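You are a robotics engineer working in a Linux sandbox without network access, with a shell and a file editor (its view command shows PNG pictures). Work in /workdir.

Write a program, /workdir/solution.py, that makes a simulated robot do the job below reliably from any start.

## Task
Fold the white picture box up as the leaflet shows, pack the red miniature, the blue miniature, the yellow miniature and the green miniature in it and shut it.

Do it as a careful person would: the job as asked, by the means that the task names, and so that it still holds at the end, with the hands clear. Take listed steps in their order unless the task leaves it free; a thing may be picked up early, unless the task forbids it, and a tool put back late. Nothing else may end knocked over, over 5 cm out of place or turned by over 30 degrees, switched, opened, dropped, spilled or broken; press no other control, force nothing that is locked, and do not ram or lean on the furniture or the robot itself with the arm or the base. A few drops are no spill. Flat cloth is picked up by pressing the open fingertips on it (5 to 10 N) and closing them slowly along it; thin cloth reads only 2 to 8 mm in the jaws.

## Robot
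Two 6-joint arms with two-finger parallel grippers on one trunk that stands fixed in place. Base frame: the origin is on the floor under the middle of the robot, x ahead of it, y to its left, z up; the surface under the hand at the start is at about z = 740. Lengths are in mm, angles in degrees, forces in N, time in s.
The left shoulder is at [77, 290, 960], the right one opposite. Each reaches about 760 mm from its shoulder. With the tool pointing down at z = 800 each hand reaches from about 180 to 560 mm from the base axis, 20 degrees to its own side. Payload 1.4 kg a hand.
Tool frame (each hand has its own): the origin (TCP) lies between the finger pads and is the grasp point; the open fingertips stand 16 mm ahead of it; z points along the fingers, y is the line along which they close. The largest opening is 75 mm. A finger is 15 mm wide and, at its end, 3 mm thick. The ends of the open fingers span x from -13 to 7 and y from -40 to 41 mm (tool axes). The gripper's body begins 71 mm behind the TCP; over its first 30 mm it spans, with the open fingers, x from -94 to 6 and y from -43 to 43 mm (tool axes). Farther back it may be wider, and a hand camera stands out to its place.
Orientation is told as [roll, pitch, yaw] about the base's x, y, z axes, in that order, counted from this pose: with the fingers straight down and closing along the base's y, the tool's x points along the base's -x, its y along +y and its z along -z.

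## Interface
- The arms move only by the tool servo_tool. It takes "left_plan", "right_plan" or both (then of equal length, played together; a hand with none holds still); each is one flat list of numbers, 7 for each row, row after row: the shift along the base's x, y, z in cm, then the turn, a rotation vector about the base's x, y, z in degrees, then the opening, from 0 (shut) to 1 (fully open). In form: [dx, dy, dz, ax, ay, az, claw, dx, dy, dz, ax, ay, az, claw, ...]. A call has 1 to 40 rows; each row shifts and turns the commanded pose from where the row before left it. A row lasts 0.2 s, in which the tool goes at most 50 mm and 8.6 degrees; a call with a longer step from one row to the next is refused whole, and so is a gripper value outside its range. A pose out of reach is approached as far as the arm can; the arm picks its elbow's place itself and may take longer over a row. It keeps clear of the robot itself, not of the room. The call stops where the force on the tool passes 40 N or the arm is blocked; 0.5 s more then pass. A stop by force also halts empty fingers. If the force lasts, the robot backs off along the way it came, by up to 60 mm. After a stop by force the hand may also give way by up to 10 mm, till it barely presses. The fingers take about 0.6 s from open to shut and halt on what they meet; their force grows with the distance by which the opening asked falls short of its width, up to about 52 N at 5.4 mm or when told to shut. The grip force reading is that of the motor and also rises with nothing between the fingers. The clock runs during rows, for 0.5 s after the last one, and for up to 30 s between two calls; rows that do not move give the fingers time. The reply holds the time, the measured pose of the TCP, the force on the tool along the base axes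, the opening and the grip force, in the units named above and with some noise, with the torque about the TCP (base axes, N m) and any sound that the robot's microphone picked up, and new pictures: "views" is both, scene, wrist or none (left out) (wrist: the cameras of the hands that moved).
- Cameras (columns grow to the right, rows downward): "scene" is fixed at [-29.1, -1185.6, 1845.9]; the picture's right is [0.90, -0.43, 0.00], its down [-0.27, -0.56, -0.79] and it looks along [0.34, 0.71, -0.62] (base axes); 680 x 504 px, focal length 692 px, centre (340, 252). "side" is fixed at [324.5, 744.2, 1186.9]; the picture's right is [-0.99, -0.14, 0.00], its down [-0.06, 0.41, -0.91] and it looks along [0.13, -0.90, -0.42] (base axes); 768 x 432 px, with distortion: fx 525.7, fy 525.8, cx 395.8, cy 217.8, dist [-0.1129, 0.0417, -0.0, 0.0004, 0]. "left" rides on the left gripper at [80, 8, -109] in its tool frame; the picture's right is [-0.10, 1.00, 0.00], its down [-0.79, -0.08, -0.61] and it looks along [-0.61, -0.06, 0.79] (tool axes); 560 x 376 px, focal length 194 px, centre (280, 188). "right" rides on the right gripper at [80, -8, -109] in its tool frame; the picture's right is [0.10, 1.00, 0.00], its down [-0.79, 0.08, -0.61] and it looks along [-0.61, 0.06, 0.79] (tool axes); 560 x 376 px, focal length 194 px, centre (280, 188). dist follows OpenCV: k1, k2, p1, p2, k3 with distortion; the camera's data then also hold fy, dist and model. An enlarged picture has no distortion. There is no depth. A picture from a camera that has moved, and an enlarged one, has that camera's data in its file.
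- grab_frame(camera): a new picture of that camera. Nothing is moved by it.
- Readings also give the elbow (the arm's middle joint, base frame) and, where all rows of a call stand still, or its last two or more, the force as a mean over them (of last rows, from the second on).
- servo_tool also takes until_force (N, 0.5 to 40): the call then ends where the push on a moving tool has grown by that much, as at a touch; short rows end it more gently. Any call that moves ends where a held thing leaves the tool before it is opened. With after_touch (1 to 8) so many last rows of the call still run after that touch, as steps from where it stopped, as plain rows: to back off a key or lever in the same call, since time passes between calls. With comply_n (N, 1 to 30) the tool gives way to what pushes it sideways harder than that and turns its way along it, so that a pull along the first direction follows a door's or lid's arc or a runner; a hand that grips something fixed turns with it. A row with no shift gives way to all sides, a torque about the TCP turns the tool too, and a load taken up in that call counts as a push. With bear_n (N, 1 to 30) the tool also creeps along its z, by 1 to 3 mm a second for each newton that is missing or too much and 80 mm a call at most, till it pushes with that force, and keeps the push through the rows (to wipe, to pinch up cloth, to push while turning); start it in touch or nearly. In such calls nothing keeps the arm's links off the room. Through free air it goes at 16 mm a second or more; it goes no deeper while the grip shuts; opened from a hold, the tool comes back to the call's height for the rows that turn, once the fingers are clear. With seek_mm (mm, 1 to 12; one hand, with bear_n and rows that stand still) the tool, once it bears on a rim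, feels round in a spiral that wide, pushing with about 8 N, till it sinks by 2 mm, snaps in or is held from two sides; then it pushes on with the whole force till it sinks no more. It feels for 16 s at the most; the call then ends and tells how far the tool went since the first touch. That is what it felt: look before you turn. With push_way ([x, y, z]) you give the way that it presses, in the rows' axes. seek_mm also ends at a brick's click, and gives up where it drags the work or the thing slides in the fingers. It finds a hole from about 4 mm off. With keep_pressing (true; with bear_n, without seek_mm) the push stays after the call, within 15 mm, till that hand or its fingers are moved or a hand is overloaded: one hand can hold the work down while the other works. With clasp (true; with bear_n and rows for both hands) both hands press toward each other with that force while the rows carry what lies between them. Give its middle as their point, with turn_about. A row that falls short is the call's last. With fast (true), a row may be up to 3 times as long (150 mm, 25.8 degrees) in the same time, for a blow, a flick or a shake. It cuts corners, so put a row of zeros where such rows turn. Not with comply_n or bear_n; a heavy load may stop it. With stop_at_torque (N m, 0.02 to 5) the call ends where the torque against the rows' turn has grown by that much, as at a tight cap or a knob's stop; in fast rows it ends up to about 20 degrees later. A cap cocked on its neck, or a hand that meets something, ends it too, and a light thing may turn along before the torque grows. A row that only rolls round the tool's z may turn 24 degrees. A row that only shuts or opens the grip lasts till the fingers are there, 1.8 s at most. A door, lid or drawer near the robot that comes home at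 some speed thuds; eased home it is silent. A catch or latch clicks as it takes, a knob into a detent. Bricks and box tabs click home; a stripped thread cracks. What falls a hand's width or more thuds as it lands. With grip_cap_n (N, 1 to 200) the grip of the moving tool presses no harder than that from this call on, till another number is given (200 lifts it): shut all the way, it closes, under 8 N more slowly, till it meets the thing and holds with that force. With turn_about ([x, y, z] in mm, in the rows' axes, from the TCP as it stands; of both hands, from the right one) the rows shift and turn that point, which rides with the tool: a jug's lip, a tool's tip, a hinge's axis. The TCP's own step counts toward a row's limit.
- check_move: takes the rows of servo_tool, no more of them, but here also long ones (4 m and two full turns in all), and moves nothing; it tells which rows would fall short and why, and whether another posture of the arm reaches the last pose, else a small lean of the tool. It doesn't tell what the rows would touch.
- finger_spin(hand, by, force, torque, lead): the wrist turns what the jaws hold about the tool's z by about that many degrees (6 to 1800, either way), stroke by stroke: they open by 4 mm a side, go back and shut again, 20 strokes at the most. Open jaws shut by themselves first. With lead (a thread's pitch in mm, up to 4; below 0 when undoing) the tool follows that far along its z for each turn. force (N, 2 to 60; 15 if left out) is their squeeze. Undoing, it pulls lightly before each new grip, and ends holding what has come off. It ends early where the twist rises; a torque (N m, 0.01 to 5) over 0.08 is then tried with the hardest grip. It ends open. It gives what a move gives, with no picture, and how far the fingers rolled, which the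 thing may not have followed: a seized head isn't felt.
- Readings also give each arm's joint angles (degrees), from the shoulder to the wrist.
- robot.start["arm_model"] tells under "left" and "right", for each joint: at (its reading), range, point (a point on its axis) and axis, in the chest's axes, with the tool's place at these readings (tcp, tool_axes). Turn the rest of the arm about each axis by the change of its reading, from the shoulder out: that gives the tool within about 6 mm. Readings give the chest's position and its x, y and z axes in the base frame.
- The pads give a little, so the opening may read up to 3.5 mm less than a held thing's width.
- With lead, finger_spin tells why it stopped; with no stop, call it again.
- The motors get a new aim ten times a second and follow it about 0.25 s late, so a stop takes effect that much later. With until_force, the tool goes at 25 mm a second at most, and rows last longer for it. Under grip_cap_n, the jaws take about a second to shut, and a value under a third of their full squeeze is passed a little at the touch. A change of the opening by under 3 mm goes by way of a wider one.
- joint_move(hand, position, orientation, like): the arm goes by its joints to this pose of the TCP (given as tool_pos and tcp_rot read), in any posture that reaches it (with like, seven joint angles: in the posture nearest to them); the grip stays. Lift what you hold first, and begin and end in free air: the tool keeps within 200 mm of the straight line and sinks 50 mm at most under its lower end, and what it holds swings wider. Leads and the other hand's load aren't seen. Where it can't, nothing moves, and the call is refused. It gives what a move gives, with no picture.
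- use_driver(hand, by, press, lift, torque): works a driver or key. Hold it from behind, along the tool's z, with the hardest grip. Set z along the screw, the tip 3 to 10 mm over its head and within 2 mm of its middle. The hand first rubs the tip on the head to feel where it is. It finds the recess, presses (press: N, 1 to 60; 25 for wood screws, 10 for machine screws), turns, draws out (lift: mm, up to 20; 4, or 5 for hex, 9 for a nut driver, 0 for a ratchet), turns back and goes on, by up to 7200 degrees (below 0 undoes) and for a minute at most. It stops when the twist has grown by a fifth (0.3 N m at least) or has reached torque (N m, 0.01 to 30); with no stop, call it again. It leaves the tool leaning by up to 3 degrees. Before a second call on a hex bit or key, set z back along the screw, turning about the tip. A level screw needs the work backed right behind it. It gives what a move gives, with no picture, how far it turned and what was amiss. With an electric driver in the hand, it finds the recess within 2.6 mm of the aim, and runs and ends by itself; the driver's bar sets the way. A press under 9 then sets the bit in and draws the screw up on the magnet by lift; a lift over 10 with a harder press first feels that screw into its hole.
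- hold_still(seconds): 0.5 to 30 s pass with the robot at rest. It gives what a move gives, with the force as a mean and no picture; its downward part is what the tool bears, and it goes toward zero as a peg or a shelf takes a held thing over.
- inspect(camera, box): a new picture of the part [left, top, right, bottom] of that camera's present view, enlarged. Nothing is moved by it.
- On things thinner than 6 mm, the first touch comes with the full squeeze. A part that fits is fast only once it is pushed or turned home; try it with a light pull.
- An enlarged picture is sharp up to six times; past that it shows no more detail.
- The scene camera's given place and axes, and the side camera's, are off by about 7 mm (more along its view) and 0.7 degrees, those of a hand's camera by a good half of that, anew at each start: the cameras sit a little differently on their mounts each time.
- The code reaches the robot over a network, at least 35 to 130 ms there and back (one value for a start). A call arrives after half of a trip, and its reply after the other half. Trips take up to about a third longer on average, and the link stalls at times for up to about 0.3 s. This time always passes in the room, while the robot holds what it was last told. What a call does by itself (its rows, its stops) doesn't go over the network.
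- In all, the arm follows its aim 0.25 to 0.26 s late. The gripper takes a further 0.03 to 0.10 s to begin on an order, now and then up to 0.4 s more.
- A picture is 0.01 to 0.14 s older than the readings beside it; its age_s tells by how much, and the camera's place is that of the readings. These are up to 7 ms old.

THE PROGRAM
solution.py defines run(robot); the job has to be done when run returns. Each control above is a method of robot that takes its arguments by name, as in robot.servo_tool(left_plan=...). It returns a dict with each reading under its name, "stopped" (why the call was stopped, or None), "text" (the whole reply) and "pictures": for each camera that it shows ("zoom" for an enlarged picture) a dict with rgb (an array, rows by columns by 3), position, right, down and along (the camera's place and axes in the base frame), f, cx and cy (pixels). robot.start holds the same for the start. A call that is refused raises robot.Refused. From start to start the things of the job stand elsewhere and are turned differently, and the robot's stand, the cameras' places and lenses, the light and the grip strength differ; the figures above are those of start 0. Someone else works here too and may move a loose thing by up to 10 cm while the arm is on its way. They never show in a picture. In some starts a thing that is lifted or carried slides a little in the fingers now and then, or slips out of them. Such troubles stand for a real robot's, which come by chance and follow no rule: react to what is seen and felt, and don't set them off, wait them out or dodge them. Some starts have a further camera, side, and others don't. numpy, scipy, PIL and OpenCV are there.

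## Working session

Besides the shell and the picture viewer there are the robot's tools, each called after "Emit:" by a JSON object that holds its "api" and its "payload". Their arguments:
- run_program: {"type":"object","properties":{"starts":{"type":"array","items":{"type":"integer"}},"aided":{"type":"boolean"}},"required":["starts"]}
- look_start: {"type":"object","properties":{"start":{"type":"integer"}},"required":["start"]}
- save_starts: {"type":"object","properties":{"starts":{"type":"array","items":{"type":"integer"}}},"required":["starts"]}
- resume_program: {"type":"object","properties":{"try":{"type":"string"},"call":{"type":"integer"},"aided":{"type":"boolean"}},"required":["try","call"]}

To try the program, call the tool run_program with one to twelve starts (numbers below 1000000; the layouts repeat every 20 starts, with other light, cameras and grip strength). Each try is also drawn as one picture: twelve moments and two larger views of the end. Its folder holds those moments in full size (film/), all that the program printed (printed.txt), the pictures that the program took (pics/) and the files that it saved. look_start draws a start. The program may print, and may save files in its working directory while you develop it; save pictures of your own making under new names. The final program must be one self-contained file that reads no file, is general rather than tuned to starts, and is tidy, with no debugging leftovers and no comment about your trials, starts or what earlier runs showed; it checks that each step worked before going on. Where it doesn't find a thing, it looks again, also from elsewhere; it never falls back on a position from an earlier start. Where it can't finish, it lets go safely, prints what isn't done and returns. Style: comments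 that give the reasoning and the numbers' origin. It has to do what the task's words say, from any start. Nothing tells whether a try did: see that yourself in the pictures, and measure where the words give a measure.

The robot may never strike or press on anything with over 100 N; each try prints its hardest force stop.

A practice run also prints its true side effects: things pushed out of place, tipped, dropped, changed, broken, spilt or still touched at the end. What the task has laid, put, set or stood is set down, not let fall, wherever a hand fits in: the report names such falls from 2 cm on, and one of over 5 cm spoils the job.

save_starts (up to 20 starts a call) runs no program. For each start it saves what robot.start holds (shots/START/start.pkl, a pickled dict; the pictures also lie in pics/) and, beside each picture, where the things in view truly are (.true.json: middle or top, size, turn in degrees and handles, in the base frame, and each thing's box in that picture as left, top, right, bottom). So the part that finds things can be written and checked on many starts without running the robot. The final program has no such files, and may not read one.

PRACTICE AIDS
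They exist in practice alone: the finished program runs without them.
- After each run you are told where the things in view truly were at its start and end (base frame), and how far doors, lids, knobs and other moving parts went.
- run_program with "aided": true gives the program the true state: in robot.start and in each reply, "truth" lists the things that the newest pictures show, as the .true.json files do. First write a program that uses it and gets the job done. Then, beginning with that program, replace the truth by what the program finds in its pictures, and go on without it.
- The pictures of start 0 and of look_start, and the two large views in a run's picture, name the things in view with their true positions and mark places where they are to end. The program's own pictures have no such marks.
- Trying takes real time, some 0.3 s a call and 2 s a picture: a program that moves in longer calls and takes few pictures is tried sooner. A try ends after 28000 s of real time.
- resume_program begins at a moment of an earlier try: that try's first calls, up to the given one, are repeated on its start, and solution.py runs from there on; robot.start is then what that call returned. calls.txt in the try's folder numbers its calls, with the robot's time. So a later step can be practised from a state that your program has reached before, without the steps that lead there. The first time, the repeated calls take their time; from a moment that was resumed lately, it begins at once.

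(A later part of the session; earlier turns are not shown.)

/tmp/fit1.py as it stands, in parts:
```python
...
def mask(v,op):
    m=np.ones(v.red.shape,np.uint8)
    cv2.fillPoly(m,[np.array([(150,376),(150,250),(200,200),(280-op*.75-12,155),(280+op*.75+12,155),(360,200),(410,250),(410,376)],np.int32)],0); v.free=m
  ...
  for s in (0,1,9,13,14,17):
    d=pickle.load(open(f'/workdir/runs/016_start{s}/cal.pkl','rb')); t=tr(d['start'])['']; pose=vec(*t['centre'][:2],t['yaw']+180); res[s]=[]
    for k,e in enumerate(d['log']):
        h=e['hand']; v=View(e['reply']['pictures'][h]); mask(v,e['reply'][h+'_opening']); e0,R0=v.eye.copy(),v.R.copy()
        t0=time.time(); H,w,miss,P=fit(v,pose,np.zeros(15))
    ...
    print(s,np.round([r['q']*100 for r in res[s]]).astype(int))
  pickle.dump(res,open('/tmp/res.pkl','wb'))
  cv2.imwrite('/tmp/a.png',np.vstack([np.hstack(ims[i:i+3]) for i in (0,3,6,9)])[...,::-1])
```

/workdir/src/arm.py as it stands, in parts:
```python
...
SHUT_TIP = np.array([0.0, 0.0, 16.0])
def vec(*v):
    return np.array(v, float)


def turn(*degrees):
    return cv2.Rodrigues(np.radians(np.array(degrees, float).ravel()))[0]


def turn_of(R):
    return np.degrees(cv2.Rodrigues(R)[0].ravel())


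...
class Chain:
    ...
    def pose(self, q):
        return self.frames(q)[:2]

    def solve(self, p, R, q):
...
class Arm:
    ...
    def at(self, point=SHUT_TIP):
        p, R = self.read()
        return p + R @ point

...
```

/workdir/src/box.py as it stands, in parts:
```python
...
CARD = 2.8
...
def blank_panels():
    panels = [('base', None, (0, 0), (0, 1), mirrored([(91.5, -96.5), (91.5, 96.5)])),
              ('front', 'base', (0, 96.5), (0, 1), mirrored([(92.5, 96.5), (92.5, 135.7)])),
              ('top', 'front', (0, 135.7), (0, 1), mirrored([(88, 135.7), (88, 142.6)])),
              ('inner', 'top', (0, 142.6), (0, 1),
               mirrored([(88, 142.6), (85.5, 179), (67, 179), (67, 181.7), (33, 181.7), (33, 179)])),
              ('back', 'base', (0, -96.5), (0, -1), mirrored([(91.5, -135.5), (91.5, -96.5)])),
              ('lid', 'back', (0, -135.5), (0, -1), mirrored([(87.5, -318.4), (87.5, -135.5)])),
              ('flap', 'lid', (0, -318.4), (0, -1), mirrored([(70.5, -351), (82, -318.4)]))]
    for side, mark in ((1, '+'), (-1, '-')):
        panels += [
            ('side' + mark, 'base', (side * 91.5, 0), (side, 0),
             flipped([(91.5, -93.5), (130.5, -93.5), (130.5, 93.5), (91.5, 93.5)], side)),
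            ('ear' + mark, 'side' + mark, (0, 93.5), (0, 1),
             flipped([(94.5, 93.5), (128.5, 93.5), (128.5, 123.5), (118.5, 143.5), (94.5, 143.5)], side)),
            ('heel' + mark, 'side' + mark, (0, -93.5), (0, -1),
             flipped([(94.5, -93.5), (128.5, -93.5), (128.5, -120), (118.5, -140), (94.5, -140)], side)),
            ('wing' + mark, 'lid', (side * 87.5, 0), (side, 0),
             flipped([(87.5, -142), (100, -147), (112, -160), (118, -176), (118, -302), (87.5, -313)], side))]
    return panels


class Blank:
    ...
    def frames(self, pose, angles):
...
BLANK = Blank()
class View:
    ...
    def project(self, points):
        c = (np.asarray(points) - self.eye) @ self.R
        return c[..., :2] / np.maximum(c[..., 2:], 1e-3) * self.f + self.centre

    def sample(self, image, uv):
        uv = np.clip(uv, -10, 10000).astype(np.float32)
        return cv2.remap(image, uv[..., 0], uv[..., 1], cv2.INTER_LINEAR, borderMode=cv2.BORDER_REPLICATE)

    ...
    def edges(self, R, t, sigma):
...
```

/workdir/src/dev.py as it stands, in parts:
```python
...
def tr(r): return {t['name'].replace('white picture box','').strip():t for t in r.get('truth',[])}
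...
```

```bash
cd /workdir; cat > /tmp/mos.py <<'E'
import sys; sys.path.insert(0,'/tmp')
from fit1 import *
res=pickle.load(open('/tmp/res.pkl','rb'))
acc=np.zeros((len(BLANK.owner),2)); k=3.0
X,Y=np.meshgrid(np.arange(-140,140,1/k),np.arange(-360,190,1/k),indexing='ij')
S=np.zeros(X.shape); Wt=np.zeros(X.shape)
for s in res:
    d=pickle.load(open(f'/workdir/runs/016_start{s}/cal.pkl','rb')); t=tr(d['start'])['']; pose=vec(*t['centre'][:2],t['yaw']+180)
    R,t=BLANK.frames(pose,np.zeros(15))
    for e,r in zip(d['log'],res[s]):
        if r['q']<.9: continue
        h=e['hand']; v=View(e['reply']['pictures'][h]); mask(v,e['reply'][h+'_opening']); v.eye,v.R=r['eye'],r['R']
        keep,P,sl,miss,w=v.edges(R,t,1.2)
        n=np.c_[BLANK.along[keep,1],-BLANK.along[keep,0],0*keep]@R[0].T
        g=(sl*n).sum(1); acc[keep,0]+=w*miss*g; acc[keep,1]+=w*g*g
        P=np.stack([X,Y,X*0+CARD],-1)@R[0].T+t[0]; uv=v.project(P)
        ww=v.sample(v.free.astype(np.float32),uv)*((uv>0).all(-1)&(uv[...,0]<559)&(uv[...,1]<375))/((P-v.eye)@v.R[:,2]).clip(50)**6
        S+=ww*v.sample(v.rgb[...,0].astype(np.float32),uv); Wt+=ww
im=np.repeat((S/(Wt+1e-30)).clip(0,255).astype(np.uint8)[...,None],3,2)
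for p in BLANK.spot: cv2.circle(im,(int(round((p[1]+360)*k)),int(round((p[0]+140)*k))),1,(0,0,255),-1)
cv2.imwrite('/tmp/a.png',im)
o=acc[:,0]/acc[:,1]; key=np.c_[BLANK.owner,np.round(BLANK.along[:,:2]*100),np.round((BLANK.spot*np.c_[BLANK.along[:,1],-BLANK.along[:,0]]).sum(1)*10)]
for u in np.unique(key,axis=0):
    m=(key==u).all(1); print(BLANK.names[int(u[0])],BLANK.spot[m][0],BLANK.spot[m][-1],'%.2f'%o[m].mean(),o[m][[0,len(o[m])//2,-1]])
E
python3 /tmp/mos.py
```

```text
base [-34.   87.7] [34.  87.7] 0.01 [ 0. -0.  0.]
base [68. 90.] [68. 90.] -0.43 [-0.4 -0.4 -0.4]
base [-32.  90.] [-32.  90.] -0.03 [-0. -0. -0.]
base [-91.5  94.5] [-91.5 -94.5] 0.18 [0.1 0.2 0.2]
base [-68.  90.] [-68.  90.] -0.46 [-0.5 -0.5 -0.5]
base [32. 90.] [32. 90.] -0.05 [-0.1 -0.1 -0.1]
base [ 91.5 -94.5] [91.5 94.5] -0.26 [-0.2 -0.3 -0.3]
base [-66.   92.3] [66.  92.3] 0.14 [0.1 0.1 0.2]
front [ 90.5 135.7] [-90.5 135.7] 0.36 [0.3 0.4 0.4]
front [-92.5 133.7] [-92.5  98.5] -0.10 [-0.1 -0.  -0.7]
front [92.5 98.5] [ 92.5 133.7] -0.37 [-1.1 -0.3 -0.4]
top [-88.  140.9] [-88.  137.4] 0.45 [0.5 0.4 0.4]
top [ 88.  137.4] [ 88.  140.9] 0.42 [0.4 0.4 0.4]
inner [ 83.7 179. ] [-83.7 179. ] 0.00 [ 0. -0.  0.]
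inner [ 64.9 181.7] [-64.9 181.7] 0.26 [0.2 0.2 0.3]
inner [-85.6 177. ] [-87.9 144.6] 0.25 [0.  0.3 0.4]
inner [ 87.9 144.6] [ 85.6 177. ] 0.28 [0.4 0.3 0.1]
inner [ 33.  180.3] [ 33.  180.3] -0.62 [-0.6 -0.6 -0.6]
inner [-67.  180.3] [-67.  180.3] -0.27 [-0.3 -0.3 -0.3]
inner [-33.  180.3] [-33.  180.3] -0.41 [-0.4 -0.4 -0.4]
inner [ 67.  180.3] [ 67.  180.3] -0.14 [-0.1 -0.1 -0.1]
back [-91.5 -98.5] [ -91.5 -133.6] -0.03 [-0.1  0.  -0. ]
back [  91.5 -133.6] [ 91.5 -98.5] -0.16 [-0.1 -0.1 -0.3]
back [ -89.5 -135.5] [  89.5 -135.5] 0.98 [1. 1. 1.]
lid [ -87.5 -137.5] [ -87.5 -316.4] 0.17 [0.  0.3 0.2]
lid [  87.5 -316.4] [  87.5 -137.5] -0.11 [ 0.  -0.2 -0.2]
lid [ -85.5 -318.4] [  85.5 -318.4] 1.67 [1.8 1.5 1.5]
flap [ -81.4 -320.2] [ -71.1 -349.2] 0.28 [ 0.8  0.3 -0.2]
flap [  71.1 -349.2] [  81.4 -320.2] 0.40 [-0.   0.4  0.9]
flap [ -68.5 -351. ] [  68.5 -351. ] -0.06 [-0.  -0.1 -0.1]
side+ [128.6  93.5] [93.5 93.5] 0.10 [0.1 0.1 0.1]
side+ [130.5 -91.5] [130.5  91.5] -0.06 [-0.2 -0.  -0.4]
side+ [ 93.5 -93.5] [128.6 -93.5] 0.19 [0.1 0.2 0.2]
ear+ [116.5 143.5] [ 96.5 143.5] -0.15 [-0.2 -0.2 -0.2]
ear+ [127.7 125.2] [119.3 141.8] -0.26 [-0.2 -0.3 -0.3]
ear+ [ 94.5 141.4] [94.5 95.6] -0.31 [ 0.1 -0.5 -0.1]
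ear+ [128.5  95.4] [128.5 121.6] -0.15 [-0.2 -0.1 -0.1]
heel+ [ 94.5 -95.4] [  94.5 -138.1] -0.34 [-0.4 -0.4 -0.2]
heel+ [ 128.5 -118.1] [128.5 -95.4] 0.07 [0.1 0.1 0.1]
heel+ [ 119.3 -138.3] [ 127.7 -121.7] -0.01 [-0.  -0.1  0. ]
heel+ [  96.5 -140. ] [ 116.5 -140. ] -0.20 [-0.2 -0.2 -0.2]
wing+ [  97.9 -146.2] [  89.6 -142.8] 0.32 [-0.2  0.7  0.4]
wing+ [ 110.5 -158.4] [ 101.5 -148.6] -1.07 [-1.8 -0.7 -0.7]
wing+ [ 117.2 -174. ] [ 112.8 -162. ] -0.95 [-0.2 -1.1 -1.9]
wing+ [ 118. -300.] [ 118. -178.] 0.16 [-0.1  0.2  0.1]
wing+ [  89.4 -312.3] [ 116.1 -302.7] -0.15 [ 0.2 -0.2 -0.6]
side- [-93.5  93.5] [-128.6   93.5] 0.06 [0.1 0.  0. ]
side- [-130.5   91.5] [-130.5  -91.5] -0.06 [-0.2 -0.1 -0.1]
side- [-128.6  -93.5] [-93.5 -93.5] 0.15 [-0.   0.3  0.3]
ear- [-96.5 143.5] [-116.5  143.5] -0.06 [-0.1 -0.1 -0.1]
ear- [-119.3  141.8] [-127.7  125.2] -0.26 [-0.3 -0.2 -0.3]
ear- [-128.5  121.6] [-128.5   95.4] -0.22 [-0.3 -0.3 -0.1]
ear- [-94.5  95.6] [-94.5 141.4] -0.18 [-0.  -0.3  0.1]
heel- [-128.5  -95.4] [-128.5 -118.1] 0.09 [0.  0.1 0.1]
heel- [ -94.5 -138.1] [-94.5 -95.4] -0.17 [-0.2 -0.2 -0.2]
heel- [-127.7 -121.7] [-119.3 -138.3] -0.04 [-0. -0. -0.]
heel- [-116.5 -140. ] [ -96.5 -140. ] -0.23 [-0.3 -0.2 -0.2]
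wing- [ -89.6 -142.8] [ -97.9 -146.2] 0.29 [ 0.4  0.7 -0.2]
wing- [-101.5 -148.6] [-110.5 -158.4] -1.11 [-0.7 -1.1 -1.9]
wing- [-112.8 -162. ] [-117.2 -174. ] -0.92 [-1.7 -0.7 -0.2]
wing- [-118. -178.] [-118. -300.] 0.06 [ 0.   0.1 -0. ]
wing- [-116.1 -302.7] [ -89.4 -312.3] -0.11 [-0.6 -0.   0.3]
```

View /tmp/a.png

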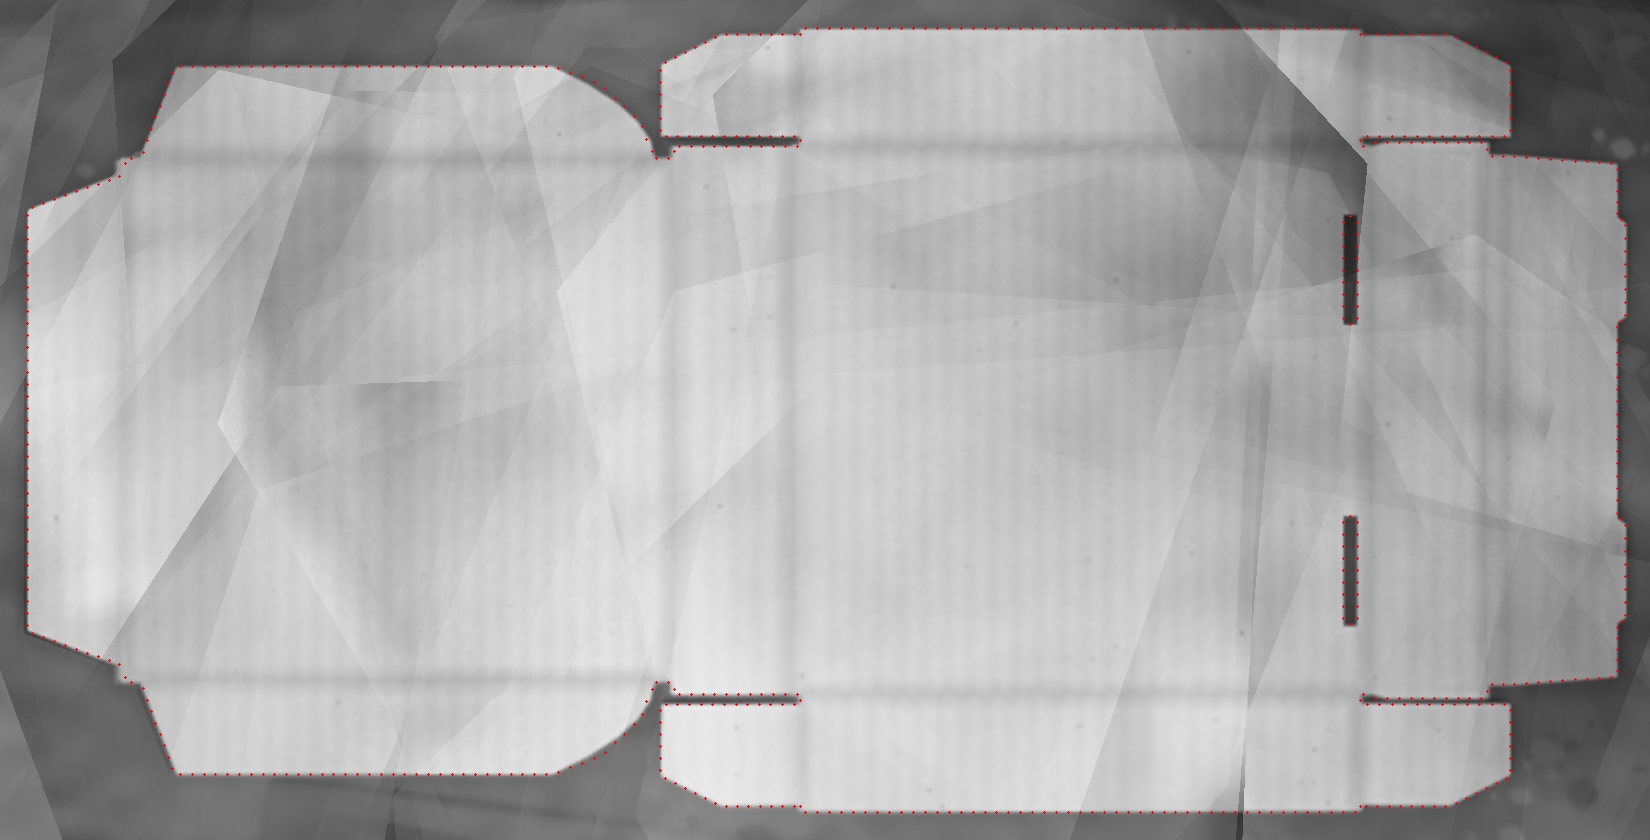

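```bash
cd /workdir; sed -i 's/(87.5, -142), (100, -147), (112, -160), (118, -176), (118, -302), (87.5, -313)/(87.5, -142), (95, -144.2), (103, -150.8), (111, -161.5), (118, -176), (118, -302),\n                      (87.5, -313)/; s/(88, 135.7), (88, 142.6)/(88.3, 135.7), (88.3, 142.6)/; s/(88, 142.6), (85.5, 179), (67, 179), (67, 181.7), (33, 181.7), (33, 179)/(88.3, 142.6), (85.5, 179), (67.5, 179), (65.5, 182), (34.5, 182), (32.5, 179)/' src/box.py; python3 /tmp/fit1.py >/dev/null
cat > /tmp/cal.py <<'E'
import sys; sys.path.insert(0,'/tmp')
from fit1 import *
res=pickle.load(open('/tmp/res.pkl','rb'))
def grav(ch,q):
    p,R,ax,pt=ch.frames(q); g=vec(0,0,-9.81)/1000
    tau=np.zeros(6)
    for m,c,n in((1.0,p+R@vec(-30,0,-100),6),(.4,pt[4],4),(.8,(pt[2]+pt[3])/2,3),(1.0,(pt[1]+pt[2])/2,2)):
        tau[:n]+=(np.cross(c-pt[:n],m*g)*ax[:n]).sum(1)
    return tau
data={}
for s in res:
    d=pickle.load(open(f'/workdir/runs/016_start{s}/cal.pkl','rb')); t=tr(d['start'])['']
    for h in('left','right'):
        ch=Chain(d['start']['arm_model'][h],vec(0,0,960)); L=[]
        for e,r in zip(d['log'],res[s]):
            if e['hand']!=h or r['q']<.85: continue
            v=View(e['reply']['pictures'][h]); p,R,ax,pt=ch.frames(e['q'])
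            y=np.r_[r['eye']-v.eye,turn_of(r['R']@v.R.T)]
            J=np.vstack([np.cross(ax,v.eye-pt).T*np.pi/180,ax.T])
            M=np.zeros((6,6)); M[:3,:3]=R; M[3:,3:]=R
            Bx=np.zeros((6,3)); Bx[0,0]=Bx[1,1]=1; Bx[5,2]=1; Bx[:3,2]=np.cross([0,0,1],v.eye-vec(*t['centre']))*np.pi/180
            tip=p+R@SHUT_TIP; T=np.c_[np.eye(3),-np.cross(np.eye(3),tip-v.eye).T*-np.pi/180]
            L.append(dict(y=y,J=J,M=M,B=Bx,H=r['H']*4,tau=grav(ch,e['q']),slip=e['slip'],T=T,q=e['q']))
        data[s,h]=L
def run(name,feat,prior,show=False):
    out=[];rot=[]
    for key,L in data.items():
        A=[np.c_[e['J'],e['M'],e['B'],feat(e)] for e in L]; pr=np.r_[[2.]*6,[3]*3,[.4]*3,.4,.4,.3,prior]
        Wn=[np.linalg.inv(np.linalg.inv(e['H'])+np.diag([.5]*3+[.15]*3)**2) for e in L]
        def sol(idx): return np.linalg.solve(sum(A[i].T@Wn[i]@A[i] for i in idx)+np.diag(1/pr**2),sum(A[i].T@Wn[i]@L[i]['y'] for i in idx))
        x=sol(range(len(L)))
        r=np.array([L[i]['y']-A[i]@sol([k for k in range(len(L)) if k!=i]) for i in range(len(L))])
        out+=[e['T']@ri for e,ri in zip(L,r)]; rot+=list(r[:,3:])
        if show: print(key,len(L),np.round(x[:6],1),np.round(x[6:12],1),np.array2string(x[15:],precision=2))
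    print(name,'tip LOO rms',np.array2string(np.sqrt((np.array(out)**2).mean(0)),precision=2),'rot',np.array2string(np.sqrt((np.array(rot)**2).mean(0)),precision=2))
if __name__=='__main__':
    print('raw tip',np.sqrt(np.mean([(e['T']@e['y'])**2 for L in data.values() for e in L],0)),'noise',np.sqrt(np.mean([np.diag(e['T']@np.linalg.inv(e['H'])@e['T'].T) for L in data.values() for e in L],0)))
    print('tau',np.mean([e['tau'] for L in data.values() for e in L],0),np.std([e['tau'] for L in data.values() for e in L],0))
    run('offsets',lambda e:np.zeros((6,0)),[],True)
    run('+grav',lambda e:e['J']*e['tau'],[.1,.2,.2,1,1,1],True)
    run('+slip',lambda e:e['J']*e['slip'],[.3]*6)
    run('+gsign',lambda e:e['J']*np.tanh(e['tau']/.05),[.3]*6)
    run('+scale',lambda e:e['J']*(e['q']-[30,30,70,60,90,0])/50,[1.]*6,True)
E
python3 /tmp/cal.py
```

```text
raw tip [4.6 6.6 5.3] noise [0.5 0.4 0.5]
tau [ 0.   7.   4.3  0.3  0.1 -0. ] [0.  2.2 0.4 0.3 0.2 0. ]
(0, 'left') 16 [ 0.7 -1.3  2.4 -4.5 -0.4 -1.6] [-4.5  0.  -1.3 -0.2 -0.6  0. ] []
(0, 'right') 17 [ 0.1  0.5 -0.3  0.5  0.6 -0.8] [-0.  -0.8 -1.4 -0.1  0.  -0. ] []
(1, 'left') 17 [ 0.8 -0.5  1.2 -2.6  0.8  2. ] [ 1.6  2.7 -4.1  0.2  0.1 -0.2] []
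(1, 'right') 9 [-0.1  0.8  1.1 -3.8 -2.2  2.2] [ 1.9 -2.  -7.4  0.2 -0.2  0.2] []
(9, 'left') 16 [-1.3  0.2  0.4  1.2  0.6  2.5] [-0.  -0.2  1.9  0.   0.2 -0.1] []
(9, 'right') 17 [-0.3  0.   0.2  0.8  1.4  2.5] [-2.  -1.1  4.8  0.8 -0.   0.1] []
(13, 'left') 10 [ 1.8 -0.7  2.1 -4.1  1.7 -2.2] [-0.8 -1.8 -4.   0.1  0.3  0.2] []
(13, 'right') 9 [ 0.6  0.1  0.4 -1.5  0.4 -3.3] [-1.3 -3.  -5.9  0.1  0.  -0. ] []
(14, 'left') 18 [-1.   2.4 -1.9  3.1  0.  -2.2] [ 0.9  4.4 -4.8 -0.7 -0.  -0. ] []
(14, 'right') 16 [ 0.1 -0.2  0.8 -2.4 -1.3 -2.7] [ 2.8  0.4 -3.6 -0.2 -0.4 -0.1] []
(17, 'left') 18 [ 0.2  0.2 -0.   1.1  2.2 -0.2] [-5.3 -6.3  4.4 -0.2  0.3  0.2] []
(17, 'right') 17 [ 0.   0.8 -0.9  2.3  1.8 -4.6] [-3.   3.6  8.6 -0.3 -0.1 -0.3] []
offsets tip LOO rms [1.91 1.78 1.79] rot [0.37 0.34 0.22]
(0, 'left') 16 [ 0.7 -2.8  1.7 -4.4 -0.5 -1.8] [-5.2  0.2 -0.5 -0.3 -0.5  0. ] [ 0.    0.14  0.28 -0.18  0.19 -0.52]
(0, 'right') 17 [ 0.1  0.2 -0.9  0.5  0.6 -0.9] [ 0.1 -0.8 -0.6 -0.1  0.1 -0. ] [ 0.    0.01  0.12  0.22  0.76 -0.15]
(1, 'left') 17 [ 0.6 -1.9  1.6 -2.3  0.7  1.9] [ 1.5  2.8 -2.   0.2  0.2 -0.2] [ 0.    0.15 -0.1   0.87  0.25  0.55]
(1, 'right') 9 [-0.1 -2.2  1.7 -3.7 -2.1  2.6] [ 1.2 -2.3 -4.9  0.   0.   0.2] [0.   0.26 0.03 0.14 1.11 0.67]
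(9, 'left') 16 [-1.3 -0.4  0.4  1.4  0.5  2.6] [-0.3 -0.1  4.1 -0.1  0.2 -0.1] [ 0.    0.04 -0.04  0.89 -0.05 -0.2 ]
(9, 'right') 17 [-0.4 -0.3  0.2  0.8  1.4  2.5] [-2.1 -1.1  5.6  0.8 -0.   0.1] [ 0.    0.04 -0.04  0.56 -0.08  0.05]
(13, 'left') 10 [ 1.6 -2.9  2.  -3.7  1.5 -2.1] [-1.2 -1.1 -0.8  0.2  0.4  0.1] [0.   0.21 0.06 0.41 0.82 0.47]
(13, 'right') 9 [ 0.5 -1.   0.1 -1.6  0.3 -3.2] [-1.6 -2.6 -4.4  0.3  0.2 -0. ] [0.   0.07 0.14 0.1  0.96 0.45]
(14, 'left') 18 [-1.  -0.3  0.6  3.  -0.  -2.3] [ 0.6  3.6 -0.7 -0.8  0.3 -0. ] [ 0.    0.21 -0.53  1.37  1.84  0.94]
(14, 'right') 16 [ 0.  -1.3  0.1 -1.9 -1.4 -2.7] [ 2.9  0.1 -1.3 -0.2 -0.4 -0.1] [0.   0.13 0.11 0.73 0.22 0.58]
(17, 'left') 18 [ 0.2  0.3 -0.7  1.2  2.1 -0.3] [-5.2 -6.3  5.7 -0.3  0.2  0.2] [ 0.   -0.02  0.08  0.7   0.02 -0.65]
(17, 'right') 17 [ 0.   1.2 -1.2  2.3  1.7 -4.7] [-2.9  3.5  9.2 -0.2 -0.1 -0.3] [ 0.   -0.03 -0.03  0.64 -0.15 -0.04]
+grav tip LOO rms [1.66 1.77 1.74] rot [0.39 0.37 0.22]
+slip tip LOO rms [1.77 1.62 1.81] rot [0.39 0.34 0.16]
+gsign tip LOO rms [1.91 1.69 1.8 ] rot [0.37 0.33 0.22]
(0, 'left') 16 [ 0.7 -2.1  4.1 -5.1 -0.5 -1.7] [-5.2 -0.  -0.7 -0.3 -0.5  0. ] [ 0.32 -0.03 -0.97 -0.77 -0.02 -0.02]
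(0, 'right') 17 [ 0.1  0.5 -0.5  0.6  0.6 -0.8] [ 0.  -0.8 -0.9 -0.   0.   0. ] [-0.1   0.03  0.03 -0.13 -0.38  0.03]
(1, 'left') 17 [ 0.6 -0.9  1.6 -2.6  0.8  1.9] [ 1.4  2.6 -1.9  0.3  0.2 -0.2] [ 0.13  0.39 -0.41 -1.09 -0.13 -0.1 ]
(1, 'right') 9 [-0.2 -0.6  2.2 -3.6 -2.1  2.6] [ 0.8 -2.5 -3.2  0.1 -0.   0.2] [ 0.48  1.24 -0.34 -0.53 -0.71 -0.17]
(9, 'left') 16 [-1.1  0.3  0.2  1.2  0.6  2.5] [-0.2 -0.1  2.3 -0.   0.1 -0.1] [-0.84 -0.22 -0.18 -0.58  0.09  0.03]
(9, 'right') 17 [-0.3  0.2 -0.   0.7  1.4  2.4] [-2.  -0.9  5.   0.8 -0.   0.1] [-0.37 -0.04 -0.11 -0.56  0.04 -0.01]
(13, 'left') 10 [ 1.5 -1.2  3.1 -4.2  1.7 -2.2] [-1.5 -1.8 -2.7  0.3  0.2  0.2] [-0.33  0.4  -0.64 -0.42 -0.2  -0.07]
(13, 'right') 9 [ 0.8 -0.3  0.7 -1.6  0.3 -3.1] [-1.5 -2.4 -5.   0.2  0.1 -0. ] [-0.67  0.3   0.01  0.02 -0.62 -0.1 ]
(14, 'left') 18 [-0.4  1.5 -1.2  3.   0.1 -2.3] [-0.8  3.6 -3.  -0.6  0.1 -0. ] [-1.09  0.75 -0.25 -0.07 -0.86  0.09]
(14, 'right') 16 [-0.  -0.6  1.6 -2.5 -1.4 -2.6] [ 2.7  0.7 -2.5 -0.1 -0.3 -0.2] [ 0.07 -0.12 -0.74 -1.29  0.06 -0.04]
(17, 'left') 18 [ 0.1  0.5 -0.5  1.1  2.1 -0.4] [-4.4 -6.3  4.2 -0.3  0.2  0.2] [-1.14 -0.48 -0.2  -0.5  -0.4  -0.03]
(17, 'right') 17 [ 0.1  1.7 -2.   2.5  1.7 -4.8] [-2.6  3.3  7.  -0.3 -0.2 -0.3] [-1.22 -0.36  0.12 -0.32  0.04  0.07]
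+scale tip LOO rms [1.43 1.67 1.73] rot [0.4  0.36 0.27]
```

```bash
cd /workdir
cat > /tmp/cal2.py <<'E'
import sys; sys.path.insert(0,'/tmp')
from cal import *
run('all',lambda e:np.c_[e['J']*e['tau'],e['J']*e['slip'],e['J']*np.tanh(e['tau']/.05),e['J']*(e['q']-[30,30,70,60,90,0])/50],[.1,.2,.2,1,1,1]+[.2]*12+[.5]*6)
run('slip+scale',lambda e:np.c_[e['J']*e['slip'],e['J']*(e['q']-[30,30,70,60,90,0])/50],[.15]*6+[.5]*6,True)
run('slip+sin',lambda e:np.c_[e['J']*e['slip'],e['J']*np.sin(np.radians(e['q'])),e['J']*np.cos(np.radians(e['q']))],[.15]*6+[.7]*12)
for key in((0,'left'),(17,'right')):
    L=data[key]
    A=[np.c_[e['J'],e['M'],e['B']] for e in L]; pr=np.r_[[2.]*6,[3]*3,[.4]*3,.4,.4,.3]
    Wn=[np.linalg.inv(np.linalg.inv(e['H'])+np.diag([.5]*3+[.15]*3)**2) for e in L]
    x=np.linalg.solve(sum(A[i].T@Wn[i]@A[i] for i in range(len(L)))+np.diag(1/pr**2),sum(A[i].T@Wn[i]@L[i]['y'] for i in range(len(L))))
    for e,a in zip(L,A):
        r=e['y']-a@x; dq=np.linalg.solve(e['J'].T@e['H']@e['J']+np.eye(6)/.5**2,e['J'].T@e['H']@r)
        print(np.round(e['q']),np.round(e['slip']).astype(int),np.array2string(dq,precision=2),np.round(e['tau'],1))
ims=[]
for s,k in((9,0),(9,3),(9,2),(14,21),(13,18),(0,21)):
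    e=pickle.load(open(f'/workdir/runs/016_start{s}/cal.pkl','rb'))['log'][k]
    ims.append(cv2.resize(e['reply']['pictures'][e['hand']]['rgb'][140:280,180:380],None,fx=2.6,fy=2.6,interpolation=cv2.INTER_CUBIC))
cv2.imwrite('/tmp/a.png',np.vstack([np.hstack(ims[:3]),np.hstack(ims[3:])])[...,::-1])
E
python3 /tmp/cal2.py
```

```text
all tip LOO rms [1.32 1.45 1.75] rot [0.41 0.36 0.22]
(0, 'left') 16 [ 0.7 -2.1  4.  -5.  -0.5 -1.7] [-4.7  0.1 -0.6 -0.3 -0.5  0. ] [-0.16 -0.06 -0.02 -0.04 -0.01  0.    0.49  0.17 -0.89 -0.77 -0.08 -0.08]
(0, 'right') 17 [ 0.1  0.5 -0.5  0.6  0.7 -0.7] [ 0.8 -0.4 -0.8 -0.   0.1 -0. ] [-0.17  0.08  0.06  0.01 -0.11  0.02  0.   -0.04 -0.02 -0.22 -0.2  -0.07]
(1, 'left') 17 [ 0.7 -0.8  1.6 -2.6  0.8  1.9] [ 1.3  2.8 -2.5  0.3  0.2 -0.2] [-0.14 -0.1  -0.06 -0.07 -0.01 -0.04  0.24  0.5  -0.37 -0.84 -0.07 -0.03]
(1, 'right') 9 [-0.2 -0.4  2.2 -3.7 -2.1  2.5] [ 1.4 -2.5 -3.7  0.1  0.   0.2] [-0.13 -0.06  0.01 -0.12 -0.05 -0.06  0.52  1.01 -0.54 -0.39 -0.54 -0.15]
(9, 'left') 16 [-1.1  0.5  0.2  1.2  0.6  2.5] [-0.3  0.   1.1 -0.   0.  -0.1] [-0.18 -0.1  -0.07 -0.06 -0.01 -0.05 -0.57 -0.18 -0.12 -0.31  0.06  0.1 ]
(9, 'right') 17 [-0.3  0.2 -0.1  0.7  1.5  2.4] [-2.  -1.   5.2  0.8 -0.1  0.1] [-0.13 -0.04  0.    0.03 -0.04  0.03 -0.24  0.1  -0.07 -0.62  0.14 -0.03]
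(13, 'left') 10 [ 1.8 -1.2  3.1 -4.3  1.8 -2.2] [-1.1 -1.9 -3.3  0.3  0.3  0.2] [-0.15 -0.01  0.03 -0.01 -0.07  0.01  0.13  0.41 -0.67 -0.3   0.   -0.13]
(13, 'right') 9 [ 0.6 -0.4  0.9 -1.7  0.4 -3.2] [-1.9 -2.  -5.1  0.2  0.1 -0. ] [-0.17 -0.03 -0.   -0.01 -0.03 -0.   -0.01  0.31 -0.1   0.   -0.51 -0.02]
(14, 'left') 18 [-0.6  1.4 -1.1  3.2  0.2 -2.2] [-1.2  3.6 -2.4 -0.5  0.  -0. ] [-0.1  -0.12 -0.25 -0.35 -0.12 -0.05 -0.66  0.92 -0.08  0.17 -0.58  0.12]
(14, 'right') 16 [-0.  -0.6  1.6 -2.4 -1.5 -2.6] [ 2.6  0.6 -2.7 -0.1 -0.3 -0.1] [-0.15  0.02 -0.02 -0.1  -0.03 -0.07  0.2  -0.16 -0.73 -1.14  0.05  0.06]
(17, 'left') 18 [ 0.2  0.5 -0.6  1.3  2.1 -0.4] [-4.4 -6.1  4.5 -0.3  0.2  0.2] [-0.17 -0.02  0.04 -0.07 -0.08  0.03 -0.56 -0.41 -0.19 -0.38 -0.13 -0.05]
(17, 'right') 17 [ 0.1  1.6 -2.   2.6  1.7 -4.8] [-2.4  3.4  7.9 -0.3 -0.2 -0.3] [-0.15 -0.11 -0.05 -0.06 -0.04  0.06 -0.59 -0.24  0.14 -0.32  0.17 -0.03]
slip+scale tip LOO rms [1.38 1.58 1.76] rot [0.42 0.36 0.22]
slip+sin tip LOO rms [1.38 1.62 1.67] rot [0.43 0.36 0.24]
[  4.  19. 138.  12.  46.  40.] [ 1  1  1 -1 -1  1] [-0.14 -0.16 -0.39  0.28  0.03 -0.12] [ 0.   5.3  3.   0.3  0.5 -0.1]
[ 10.  14. 136.  25.  63.  44.] [ 1 -1 -1  1  1  1] [-0.35  0.01 -0.31  0.15 -0.08 -0.27] [ 0.   5.   3.3  0.2  0.4 -0.1]
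[11. 45. 79. 51. 74. 38.] [ 1  1 -1  1  1 -1] [-0.37 -0.1   0.6  -0.29 -0.24 -0.11] [ 0.   9.3  4.4  0.2  0.3 -0. ]
[10. 52. 63. 58. 60. -7.] [-1  1 -1  1 -1 -1] [ 0.15 -0.59  1.42 -0.67  0.15  0.  ] [ 0.  10.1  4.6  0.2  0.3 -0.1]
[ 36. -11. 145.  26. 105. -56.] [ 1 -1  1 -1  1 -1] [-0.01 -0.27 -0.39  0.32  0.14  0.19] [ 0.   3.1  4.5  0.6 -0.3  0.1]
[ 28.  13. 122.  41.  95. -78.] [-1  1 -1  1 -1 -1] [ 0.17 -0.21  0.03 -0.18  0.09  0.15] [ 0.   5.6  4.1  0.3 -0.2  0. ]
[ 26.  23. 122.  12.  59.  64.] [ 1 -1  1 -1  1  1] [-0.01  0.08 -0.15  0.06  0.07  0.02] [ 0.   6.7  3.9  0.6  0.4 -0.1]
[ 21.  21. 109.  46.  71.  29.] [-1 -1 -1  1  1 -1] [ 0.09 -0.16  0.19 -0.06  0.   -0.08] [ 0.   6.7  4.2  0.2  0.3 -0. ]
[ 49.   4. 136.  19. 112.  50.] [ 1 -1  1  1  1  1] [-0.08 -0.12 -0.28  0.32 -0.04 -0.09] [ 0.   4.7  4.2  0.7 -0.1 -0. ]
[ 40.  29. 104.  26.  83. -51.] [-1  1 -1  1 -1 -1] [ 0.42  0.07 -0.06  0.06  0.44  0.23] [ 0.   7.9  4.5  0.7 -0.   0. ]
[18. 37. 80. 56. 67.  3.] [-1  1 -1  1 -1  1] [ 0.14 -0.3   0.68 -0.33  0.03 -0.09] [ 0.   8.7  4.6  0.2  0.3 -0.1]
[ 41.  48.  71.  65.  90. -64.] [ 1  1 -1  1  1 -1] [-0.03 -0.28  1.08 -0.77  0.08  0.22] [ 0.   9.5  4.3 -0.  -0.1 -0. ]
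[29. 35. 89. 59. 82. 72.] [-1 -1  1 -1 -1  1] [-0.01 -0.29  0.83 -0.54 -0.19 -0.14] [0.  8.2 4.2 0.  0.2 0. ]
[ 19.  18. 112.  46.  95.  -3.] [-1 -1  1 -1  1 -1] [-0.16 -0.18 -0.01 -0.03 -0.19 -0.23] [ 0.   6.3  4.1  0.1 -0.1  0. ]
[ 36.  11. 121.  36.  80.  85.] [ 1 -1  1 -1 -1  1] [-0.04 -0.29  0.23 -0.09  0.02  0.04] [ 0.   5.8  4.4  0.5  0.2 -0. ]
[ 14.  36.  88.  45.  70. -66.] [-1  1 -1  1 -1 -1] [ 0.21 -0.36  0.62 -0.38  0.23  0.15] [0.  8.7 4.6 0.4 0.1 0. ]
[ 41.  40.  78.  54. 103. -39.] [ 1  1 -1  1  1 -1] [-0.11  0.02 -0.18  0.05  0.09  0.23] [ 0.   9.1  4.6  0.3 -0.2  0. ]
[ 52.  17. 119.  14.  90. -51.] [ 1 -1  1 -1 -1 -1] [-0.18  0.43 -0.01  0.09  0.32 -0.48] [ 0.   6.7  4.7  0.9 -0.1  0.1]
[ 27.  22. 111.  24.  92. -71.] [-1  1 -1  1  1 -1] [ 0.06 -0.34  0.23  0.03 -0.44 -0.03] [ 0.   7.3  4.6  0.8 -0.1  0.1]
[ 26.  28.  89.  62.  86. -26.] [-1  1 -1  1 -1  1] [-0.1   0.1  -0.34  0.03 -0.4  -0.12] [ 0.   7.7  4.4  0.1 -0.  -0. ]
[ 15.  11. 123.  34.  60.  49.] [-1 -1  1 -1 -1  1] [ 0.56 -0.58  0.39 -0.17  0.12  0.49] [ 0.   5.6  4.3  0.4  0.4 -0.1]
[ 32.  -8. 135.  29.  83. -30.] [ 1 -1  1 -1  1 -1] [-0.34  0.23  0.01  0.02 -0.29 -0.2 ] [0.  3.8 4.9 0.7 0.  0. ]
[ 17.  20. 116.  19.  51.  37.] [-1  1 -1 -1 -1  1] [ 0.31 -0.33  0.31 -0.03  0.04  0.18] [ 0.   6.8  4.4  0.7  0.4 -0.1]
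[ 42.  53.  55.  70. 103.  41.] [ 1  1 -1  1  1  1] [ 0.02  0.07 -0.37  0.15  0.21  0.34] [ 0.  10.2  4.6  0.1 -0.1  0. ]
[ 20.  20. 111.  53.  66.  17.] [-1 -1  1 -1 -1 -1] [ 0.28 -0.23 -0.07 -0.04  0.    0.3 ] [ 0.   6.3  3.9 -0.1  0.3 -0.1]
[11. 37. 97. 38. 58. 40.] [-1  1 -1 -1 -1  1] [ 0.37 -0.61  0.35 -0.01 -0.08  0.32] [ 0.   8.3  4.1  0.3  0.4 -0.1]
[ 25.  28. 107.  45.  55. -40.] [ 1 -1  1  1 -1 -1] [ 0.03  0.14 -0.18 -0.18  0.16  0.14] [ 0.   7.1  3.9  0.1  0.3 -0.1]
[ 42.  52.  60.  65.  86. -29.] [ 1  1 -1  1  1  1] [-0.13  0.14 -0.34 -0.08  0.25  0.07] [ 0.  10.   4.5  0.1 -0.  -0. ]
[ 34.  48.  68.  57. 101. -11.] [-1 -1  1 -1  1  1] [ 0.23  0.11 -0.38  0.26 -0.08  0.16] [ 0.   9.8  4.6  0.2 -0.1  0. ]
[40. 44. 78. 50. 64. 64.] [ 1 -1  1 -1 -1  1] [-0.17  0.21 -0.2   0.18  0.56 -0.05] [ 0.   9.4  4.5  0.3  0.4 -0. ]
[ 53.  -2. 130.  34. 106. -15.] [ 1 -1  1 -1  1 -1] [-0.41  0.2  -0.    0.03 -0.17 -0.29] [ 0.   4.3  4.6  0.5 -0.2  0. ]
[ 29.  13. 110.  39.  77. -27.] [-1  1 -1  1 -1 -1] [ 0.11  0.03 -0.13  0.14  0.01 -0.02] [ 0.   6.4  4.8  0.6  0.1 -0. ]
[37. 31. 91. 34. 84. 69.] [ 1  1 -1 -1  1  1] [-0.02  0.14 -0.19  0.24  0.28 -0.08] [ 0.   8.6  5.   0.8  0.2 -0.1]
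```

View /tmp/a.png

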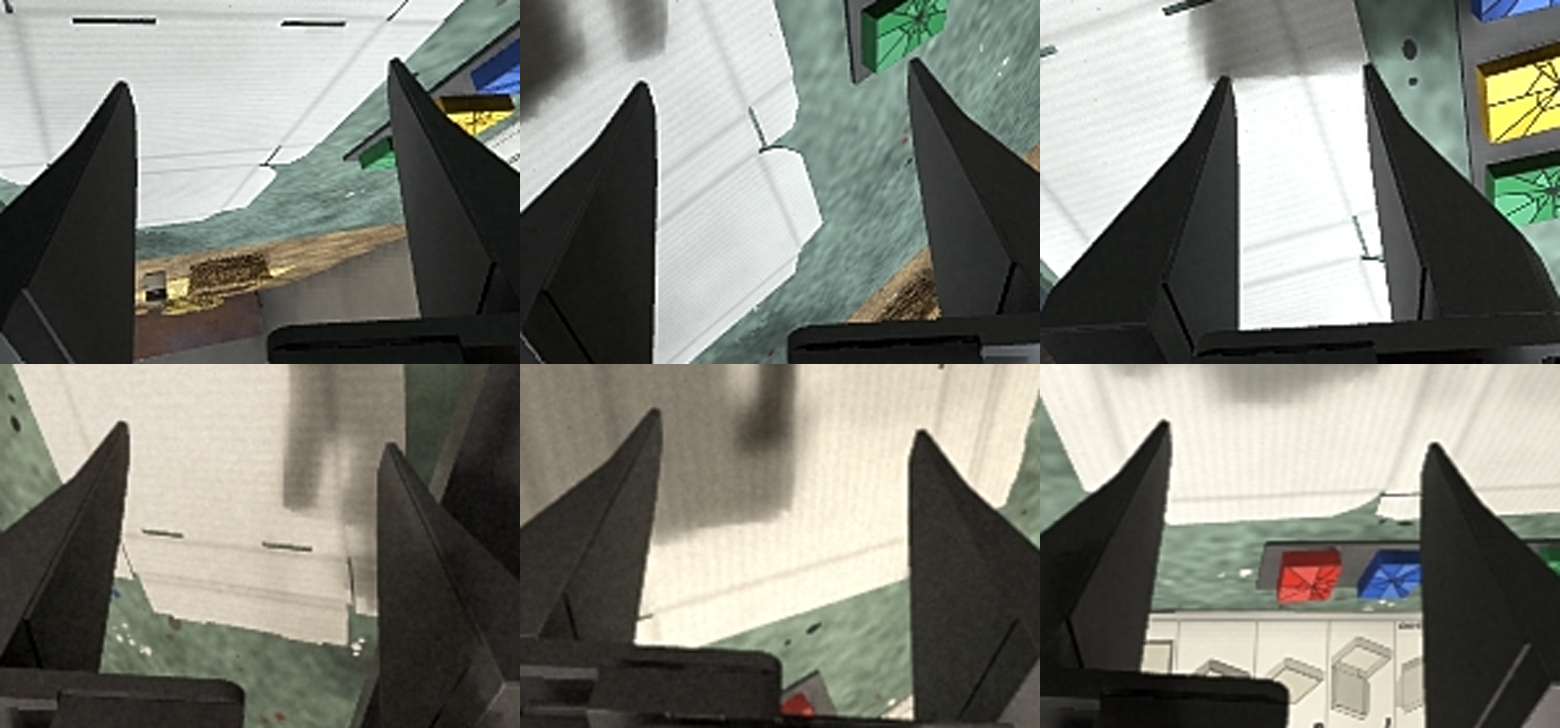

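```bash
cd /workdir; cat > /tmp/cal3.py <<'E'
import sys; sys.path.insert(0,'/tmp')
from cal import *
import cal
for (s,h),L in data.items():
    d=pickle.load(open(f'/workdir/runs/016_start{s}/cal.pkl','rb')); ch=Chain(d['start']['arm_model'][h],vec(0,0,960))
    for e in L:
        q=e['q']; p,Rt,ax,pt=ch.frames(q); eye=p+Rt@vec(80,8 if h=='left' else -8,-109)
        R=np.eye(3); T=[];A=[]
        for i in range(6):
            T.append(np.vstack([R,np.zeros((3,3))])); A.append(np.vstack([np.cross(R.T,eye-pt[i]).T*np.pi/180,R]))
            R=R@turn(ch.axes[i]*(q[i]-ch.at[i]))
        e['LT']=np.hstack(T); e['LA']=np.hstack(A)
        e['y']=e['y']-e['J']@(e['slip']*vec(-.15,-.06,-.04,-.06,-.05,-.03))
r=np.radians
run('none',lambda e:np.zeros((6,0)),[])
for sd in(1,2,4): run('linkT %g'%sd,lambda e:e['LT'],[sd]*18)
for sd in(.2,.5): run('linkA %g'%sd,lambda e:e['LA'],[sd]*18)
run('both',lambda e:np.c_[e['LT'],e['LA']],[2]*18+[.3]*18)
for k in(1,2,3): run('sin%d'%k,lambda e:np.c_[e['J']*np.sin(k*r(e['q'])),e['J']*np.cos(k*r(e['q']))],[.7/k]*12)
run('T+sin',lambda e:np.c_[e['LT'],e['J']*np.sin(r(e['q'])),e['J']*np.cos(r(e['q']))],[2]*18+[.5]*12)
run('T+grav',lambda e:np.c_[e['LT'],e['J']*e['tau']],[2]*18+[.1,.1,.1,.7,.7,.7])
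run('T+gs',lambda e:np.c_[e['LT'],e['J']*np.tanh(e['tau']/.05)],[2]*18+[.2]*6)
run('TA+grav+gs',lambda e:np.c_[e['LT'],e['LA'],e['J']*e['tau'],e['J']*np.tanh(e['tau']/.05)],[2]*18+[.2]*18+[.1,.1,.1,.7,.7,.7]+[.1]*6)
E
python3 /tmp/cal3.py
```

```text
none tip LOO rms [1.71 1.52 1.78] rot [0.36 0.32 0.14]
linkT 1 tip LOO rms [1.3  1.42 1.66] rot [0.36 0.3  0.14]
linkT 2 tip LOO rms [1.25 1.37 1.66] rot [0.36 0.31 0.14]
linkT 4 tip LOO rms [1.27 1.36 1.66] rot [0.36 0.31 0.14]
linkA 0.2 tip LOO rms [1.66 1.59 1.75] rot [0.32 0.31 0.12]
linkA 0.5 tip LOO rms [1.62 1.65 1.83] rot [0.32 0.32 0.13]
both tip LOO rms [1.23 1.42 1.65] rot [0.32 0.3  0.1 ]
sin1 tip LOO rms [1.3  1.53 1.63] rot [0.4  0.34 0.22]
sin2 tip LOO rms [1.34 1.53 1.61] rot [0.42 0.35 0.21]
sin3 tip LOO rms [1.39 1.45 1.57] rot [0.42 0.37 0.2 ]
T+sin tip LOO rms [1.23 1.5  1.63] rot [0.37 0.28 0.16]
T+grav tip LOO rms [1.24 1.39 1.67] rot [0.36 0.29 0.14]
T+gs tip LOO rms [1.27 1.31 1.63] rot [0.35 0.29 0.14]
TA+grav+gs tip LOO rms [1.24 1.4  1.66] rot [0.32 0.28 0.09]
```

```bash
cd /workdir; cat > /tmp/tip.py <<'E'
import sys; sys.path.insert(0,'/tmp')
from cal import *
def apex(bright,u0):
    x0,y0=int(u0[0])-20,int(u0[1])-22
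    w=cv2.resize(bright[y0:y0+50,x0:x0+41],None,fx=4,fy=4,interpolation=cv2.INTER_CUBIC)
    dark=(w<(np.percentile(w,3)+np.percentile(w,60))/2).astype(np.uint8)
    n,lab,st,_=cv2.connectedComponentsWithStats(dark); k=1+np.argmax(st[1:,4]); ys,xs=np.nonzero(lab==k)
    top=ys<ys.min()+12
    return vec(xs[top].mean()/4-.375+x0,ys.min()/4-.375+y0),w
obs=[];ims=[]
for (s,h),L in data.items():
    d=pickle.load(open(f'/workdir/runs/016_start{s}/cal.pkl','rb')); ch=Chain(d['start']['arm_model'][h],vec(0,0,960))
    es=[e for e in d['log'] if e['hand']==h and e['reply'][h+'_opening']>73]
    br=np.max([e['reply']['pictures'][h]['rgb'][...,1].astype(np.float32) for e in es],0)
    e=es[0]; v=View(e['reply']['pictures'][h]); p,R=ch.pose(e['q'])
    A=[np.c_[e['J'],e['M'],e['B'],e['J']*np.sin(2*np.radians(e['q'])),e['J']*np.cos(2*np.radians(e['q']))] for e in L]; pr=np.r_[[2.]*6,[5]*3,[.4]*3,.4,.4,.3,[.3]*12]
    Wn=[np.linalg.inv(np.linalg.inv(e['H'])+np.diag([.7]*3+[.15]*3)**2) for e in L]
    x=np.linalg.solve(sum(A[i].T@Wn[i]@A[i] for i in range(len(L)))+np.diag(1/pr**2),sum(A[i].T@Wn[i]@(L[i]['y']-L[i]['J']@(L[i]['slip']*vec(-.15,-.06,-.04,-.06,-.05,-.03))) for i in range(len(L))))
    eye=R.T@(v.eye-p); Rc=R.T@v.R
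    U=[]
    for sg in(-1,1):
        u,w=apex(br,v.project(p+R@vec(5,sg*38.5,16))); U.append(u); ims.append(w)
    rays=[turn(x[9:12])@Rc@np.r_[(u-v.centre)/v.f,1] for u in U]
    t=np.linalg.lstsq(np.c_[rays[1],-rays[0]],vec(0,77,0),rcond=None)[0]
    mid=eye+x[6:9]+(rays[1]*t[0]+rays[0]*t[1])/2; obs.append(mid)
    print(s,h,eye,x[6:9],U[0],U[1],'mid',mid,[e['reply'][h+'_opening'] for e in es[:3]])
print(np.mean(obs,0),np.std(obs,0)); print(Rc.round(4).tolist())
E
python3 /tmp/tip.py
```

```text
0 left [  80.1    8.  -108.5] [-4.8  0.2 -0.7] [223.  164.4] [332.1 154.6] mid [7.  0.1 9.7] [75.0, 75.0, 75.0]
0 right [  80.6   -8.3 -109.2] [ 0.5 -0.6 -0.2] [227.1 161.1] [331.5 169.6] mid [ 7.4 -1.1 12.9] [75.0, 75.0, 75.0]
1 left [  80.3    7.8 -109.1] [ 1.2  2.9 -2.8] [224.3 169.9] [327.5 161.9] mid [ 7.3 -0.5 11.8] [74.9, 74.9, 74.9]
1 right [  80.1   -7.4 -109.1] [ 1.5 -2.5 -3.6] [230.5 159.9] [337.2 169.4] mid [10.   0.4  7.1] [74.9, 74.9, 74.9]
9 left [  80.1    7.6 -108.8] [-0.1 -0.1  1.3] [226.2 170.6] [331.8 161.6] mid [ 6.5 -0.4 13.1] [75.1, 75.1, 75.1]
9 right [  79.9   -7.9 -109.2] [-2.2 -1.   5.7] [229.1 160.9] [337.7 170.9] mid [ 6.8 -0.  13.9] [75.1, 75.1, 75.1]
13 left [  80.     7.9 -108.9] [-1.1 -2.  -3. ] [228.9 171.6] [335.7 162.4] mid [ 6.2 -0.7  7.4] [75.0, 75.0, 75.0]
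13 right [  80.4   -7.9 -109.3] [-1.9 -2.4 -5.4] [231.  156.6] [334.3 164.6] mid [ 7.4 -0.5 11.5] [75.0, 75.0, 75.0]
14 left [  79.6    7.6 -108.7] [-0.5  3.4 -2.9] [222.9 166.4] [325.2 157.6] mid [ 6.3 -0.1 14.8] [75.0, 75.0, 75.0]
14 right [  80.2   -7.6 -109.4] [ 2.6  0.7 -3.1] [226.2 161.6] [330.2 169.9] mid [7.7 0.5 9.8] [75.0, 75.0, 75.0]
17 left [  80.1    8.  -109.1] [-4.5 -6.6  4.6] [233.  167.6] [342.4 157.9] mid [ 6.3  0.  13.9] [74.9, 74.9, 74.9]
17 right [  79.9   -8.2 -109.2] [-2.5  3.5  8.4] [218.6 161.6] [329.9 170.6] mid [ 7.   0.2 13.6] [74.9, 74.9, 74.9]
[ 7.1 -0.2 11.6] [1.  0.4 2.5]
[[0.0966, -0.7878, -0.6083], [0.9953, 0.0763, 0.0592], [-0.0002, -0.6112, 0.7915]]
```

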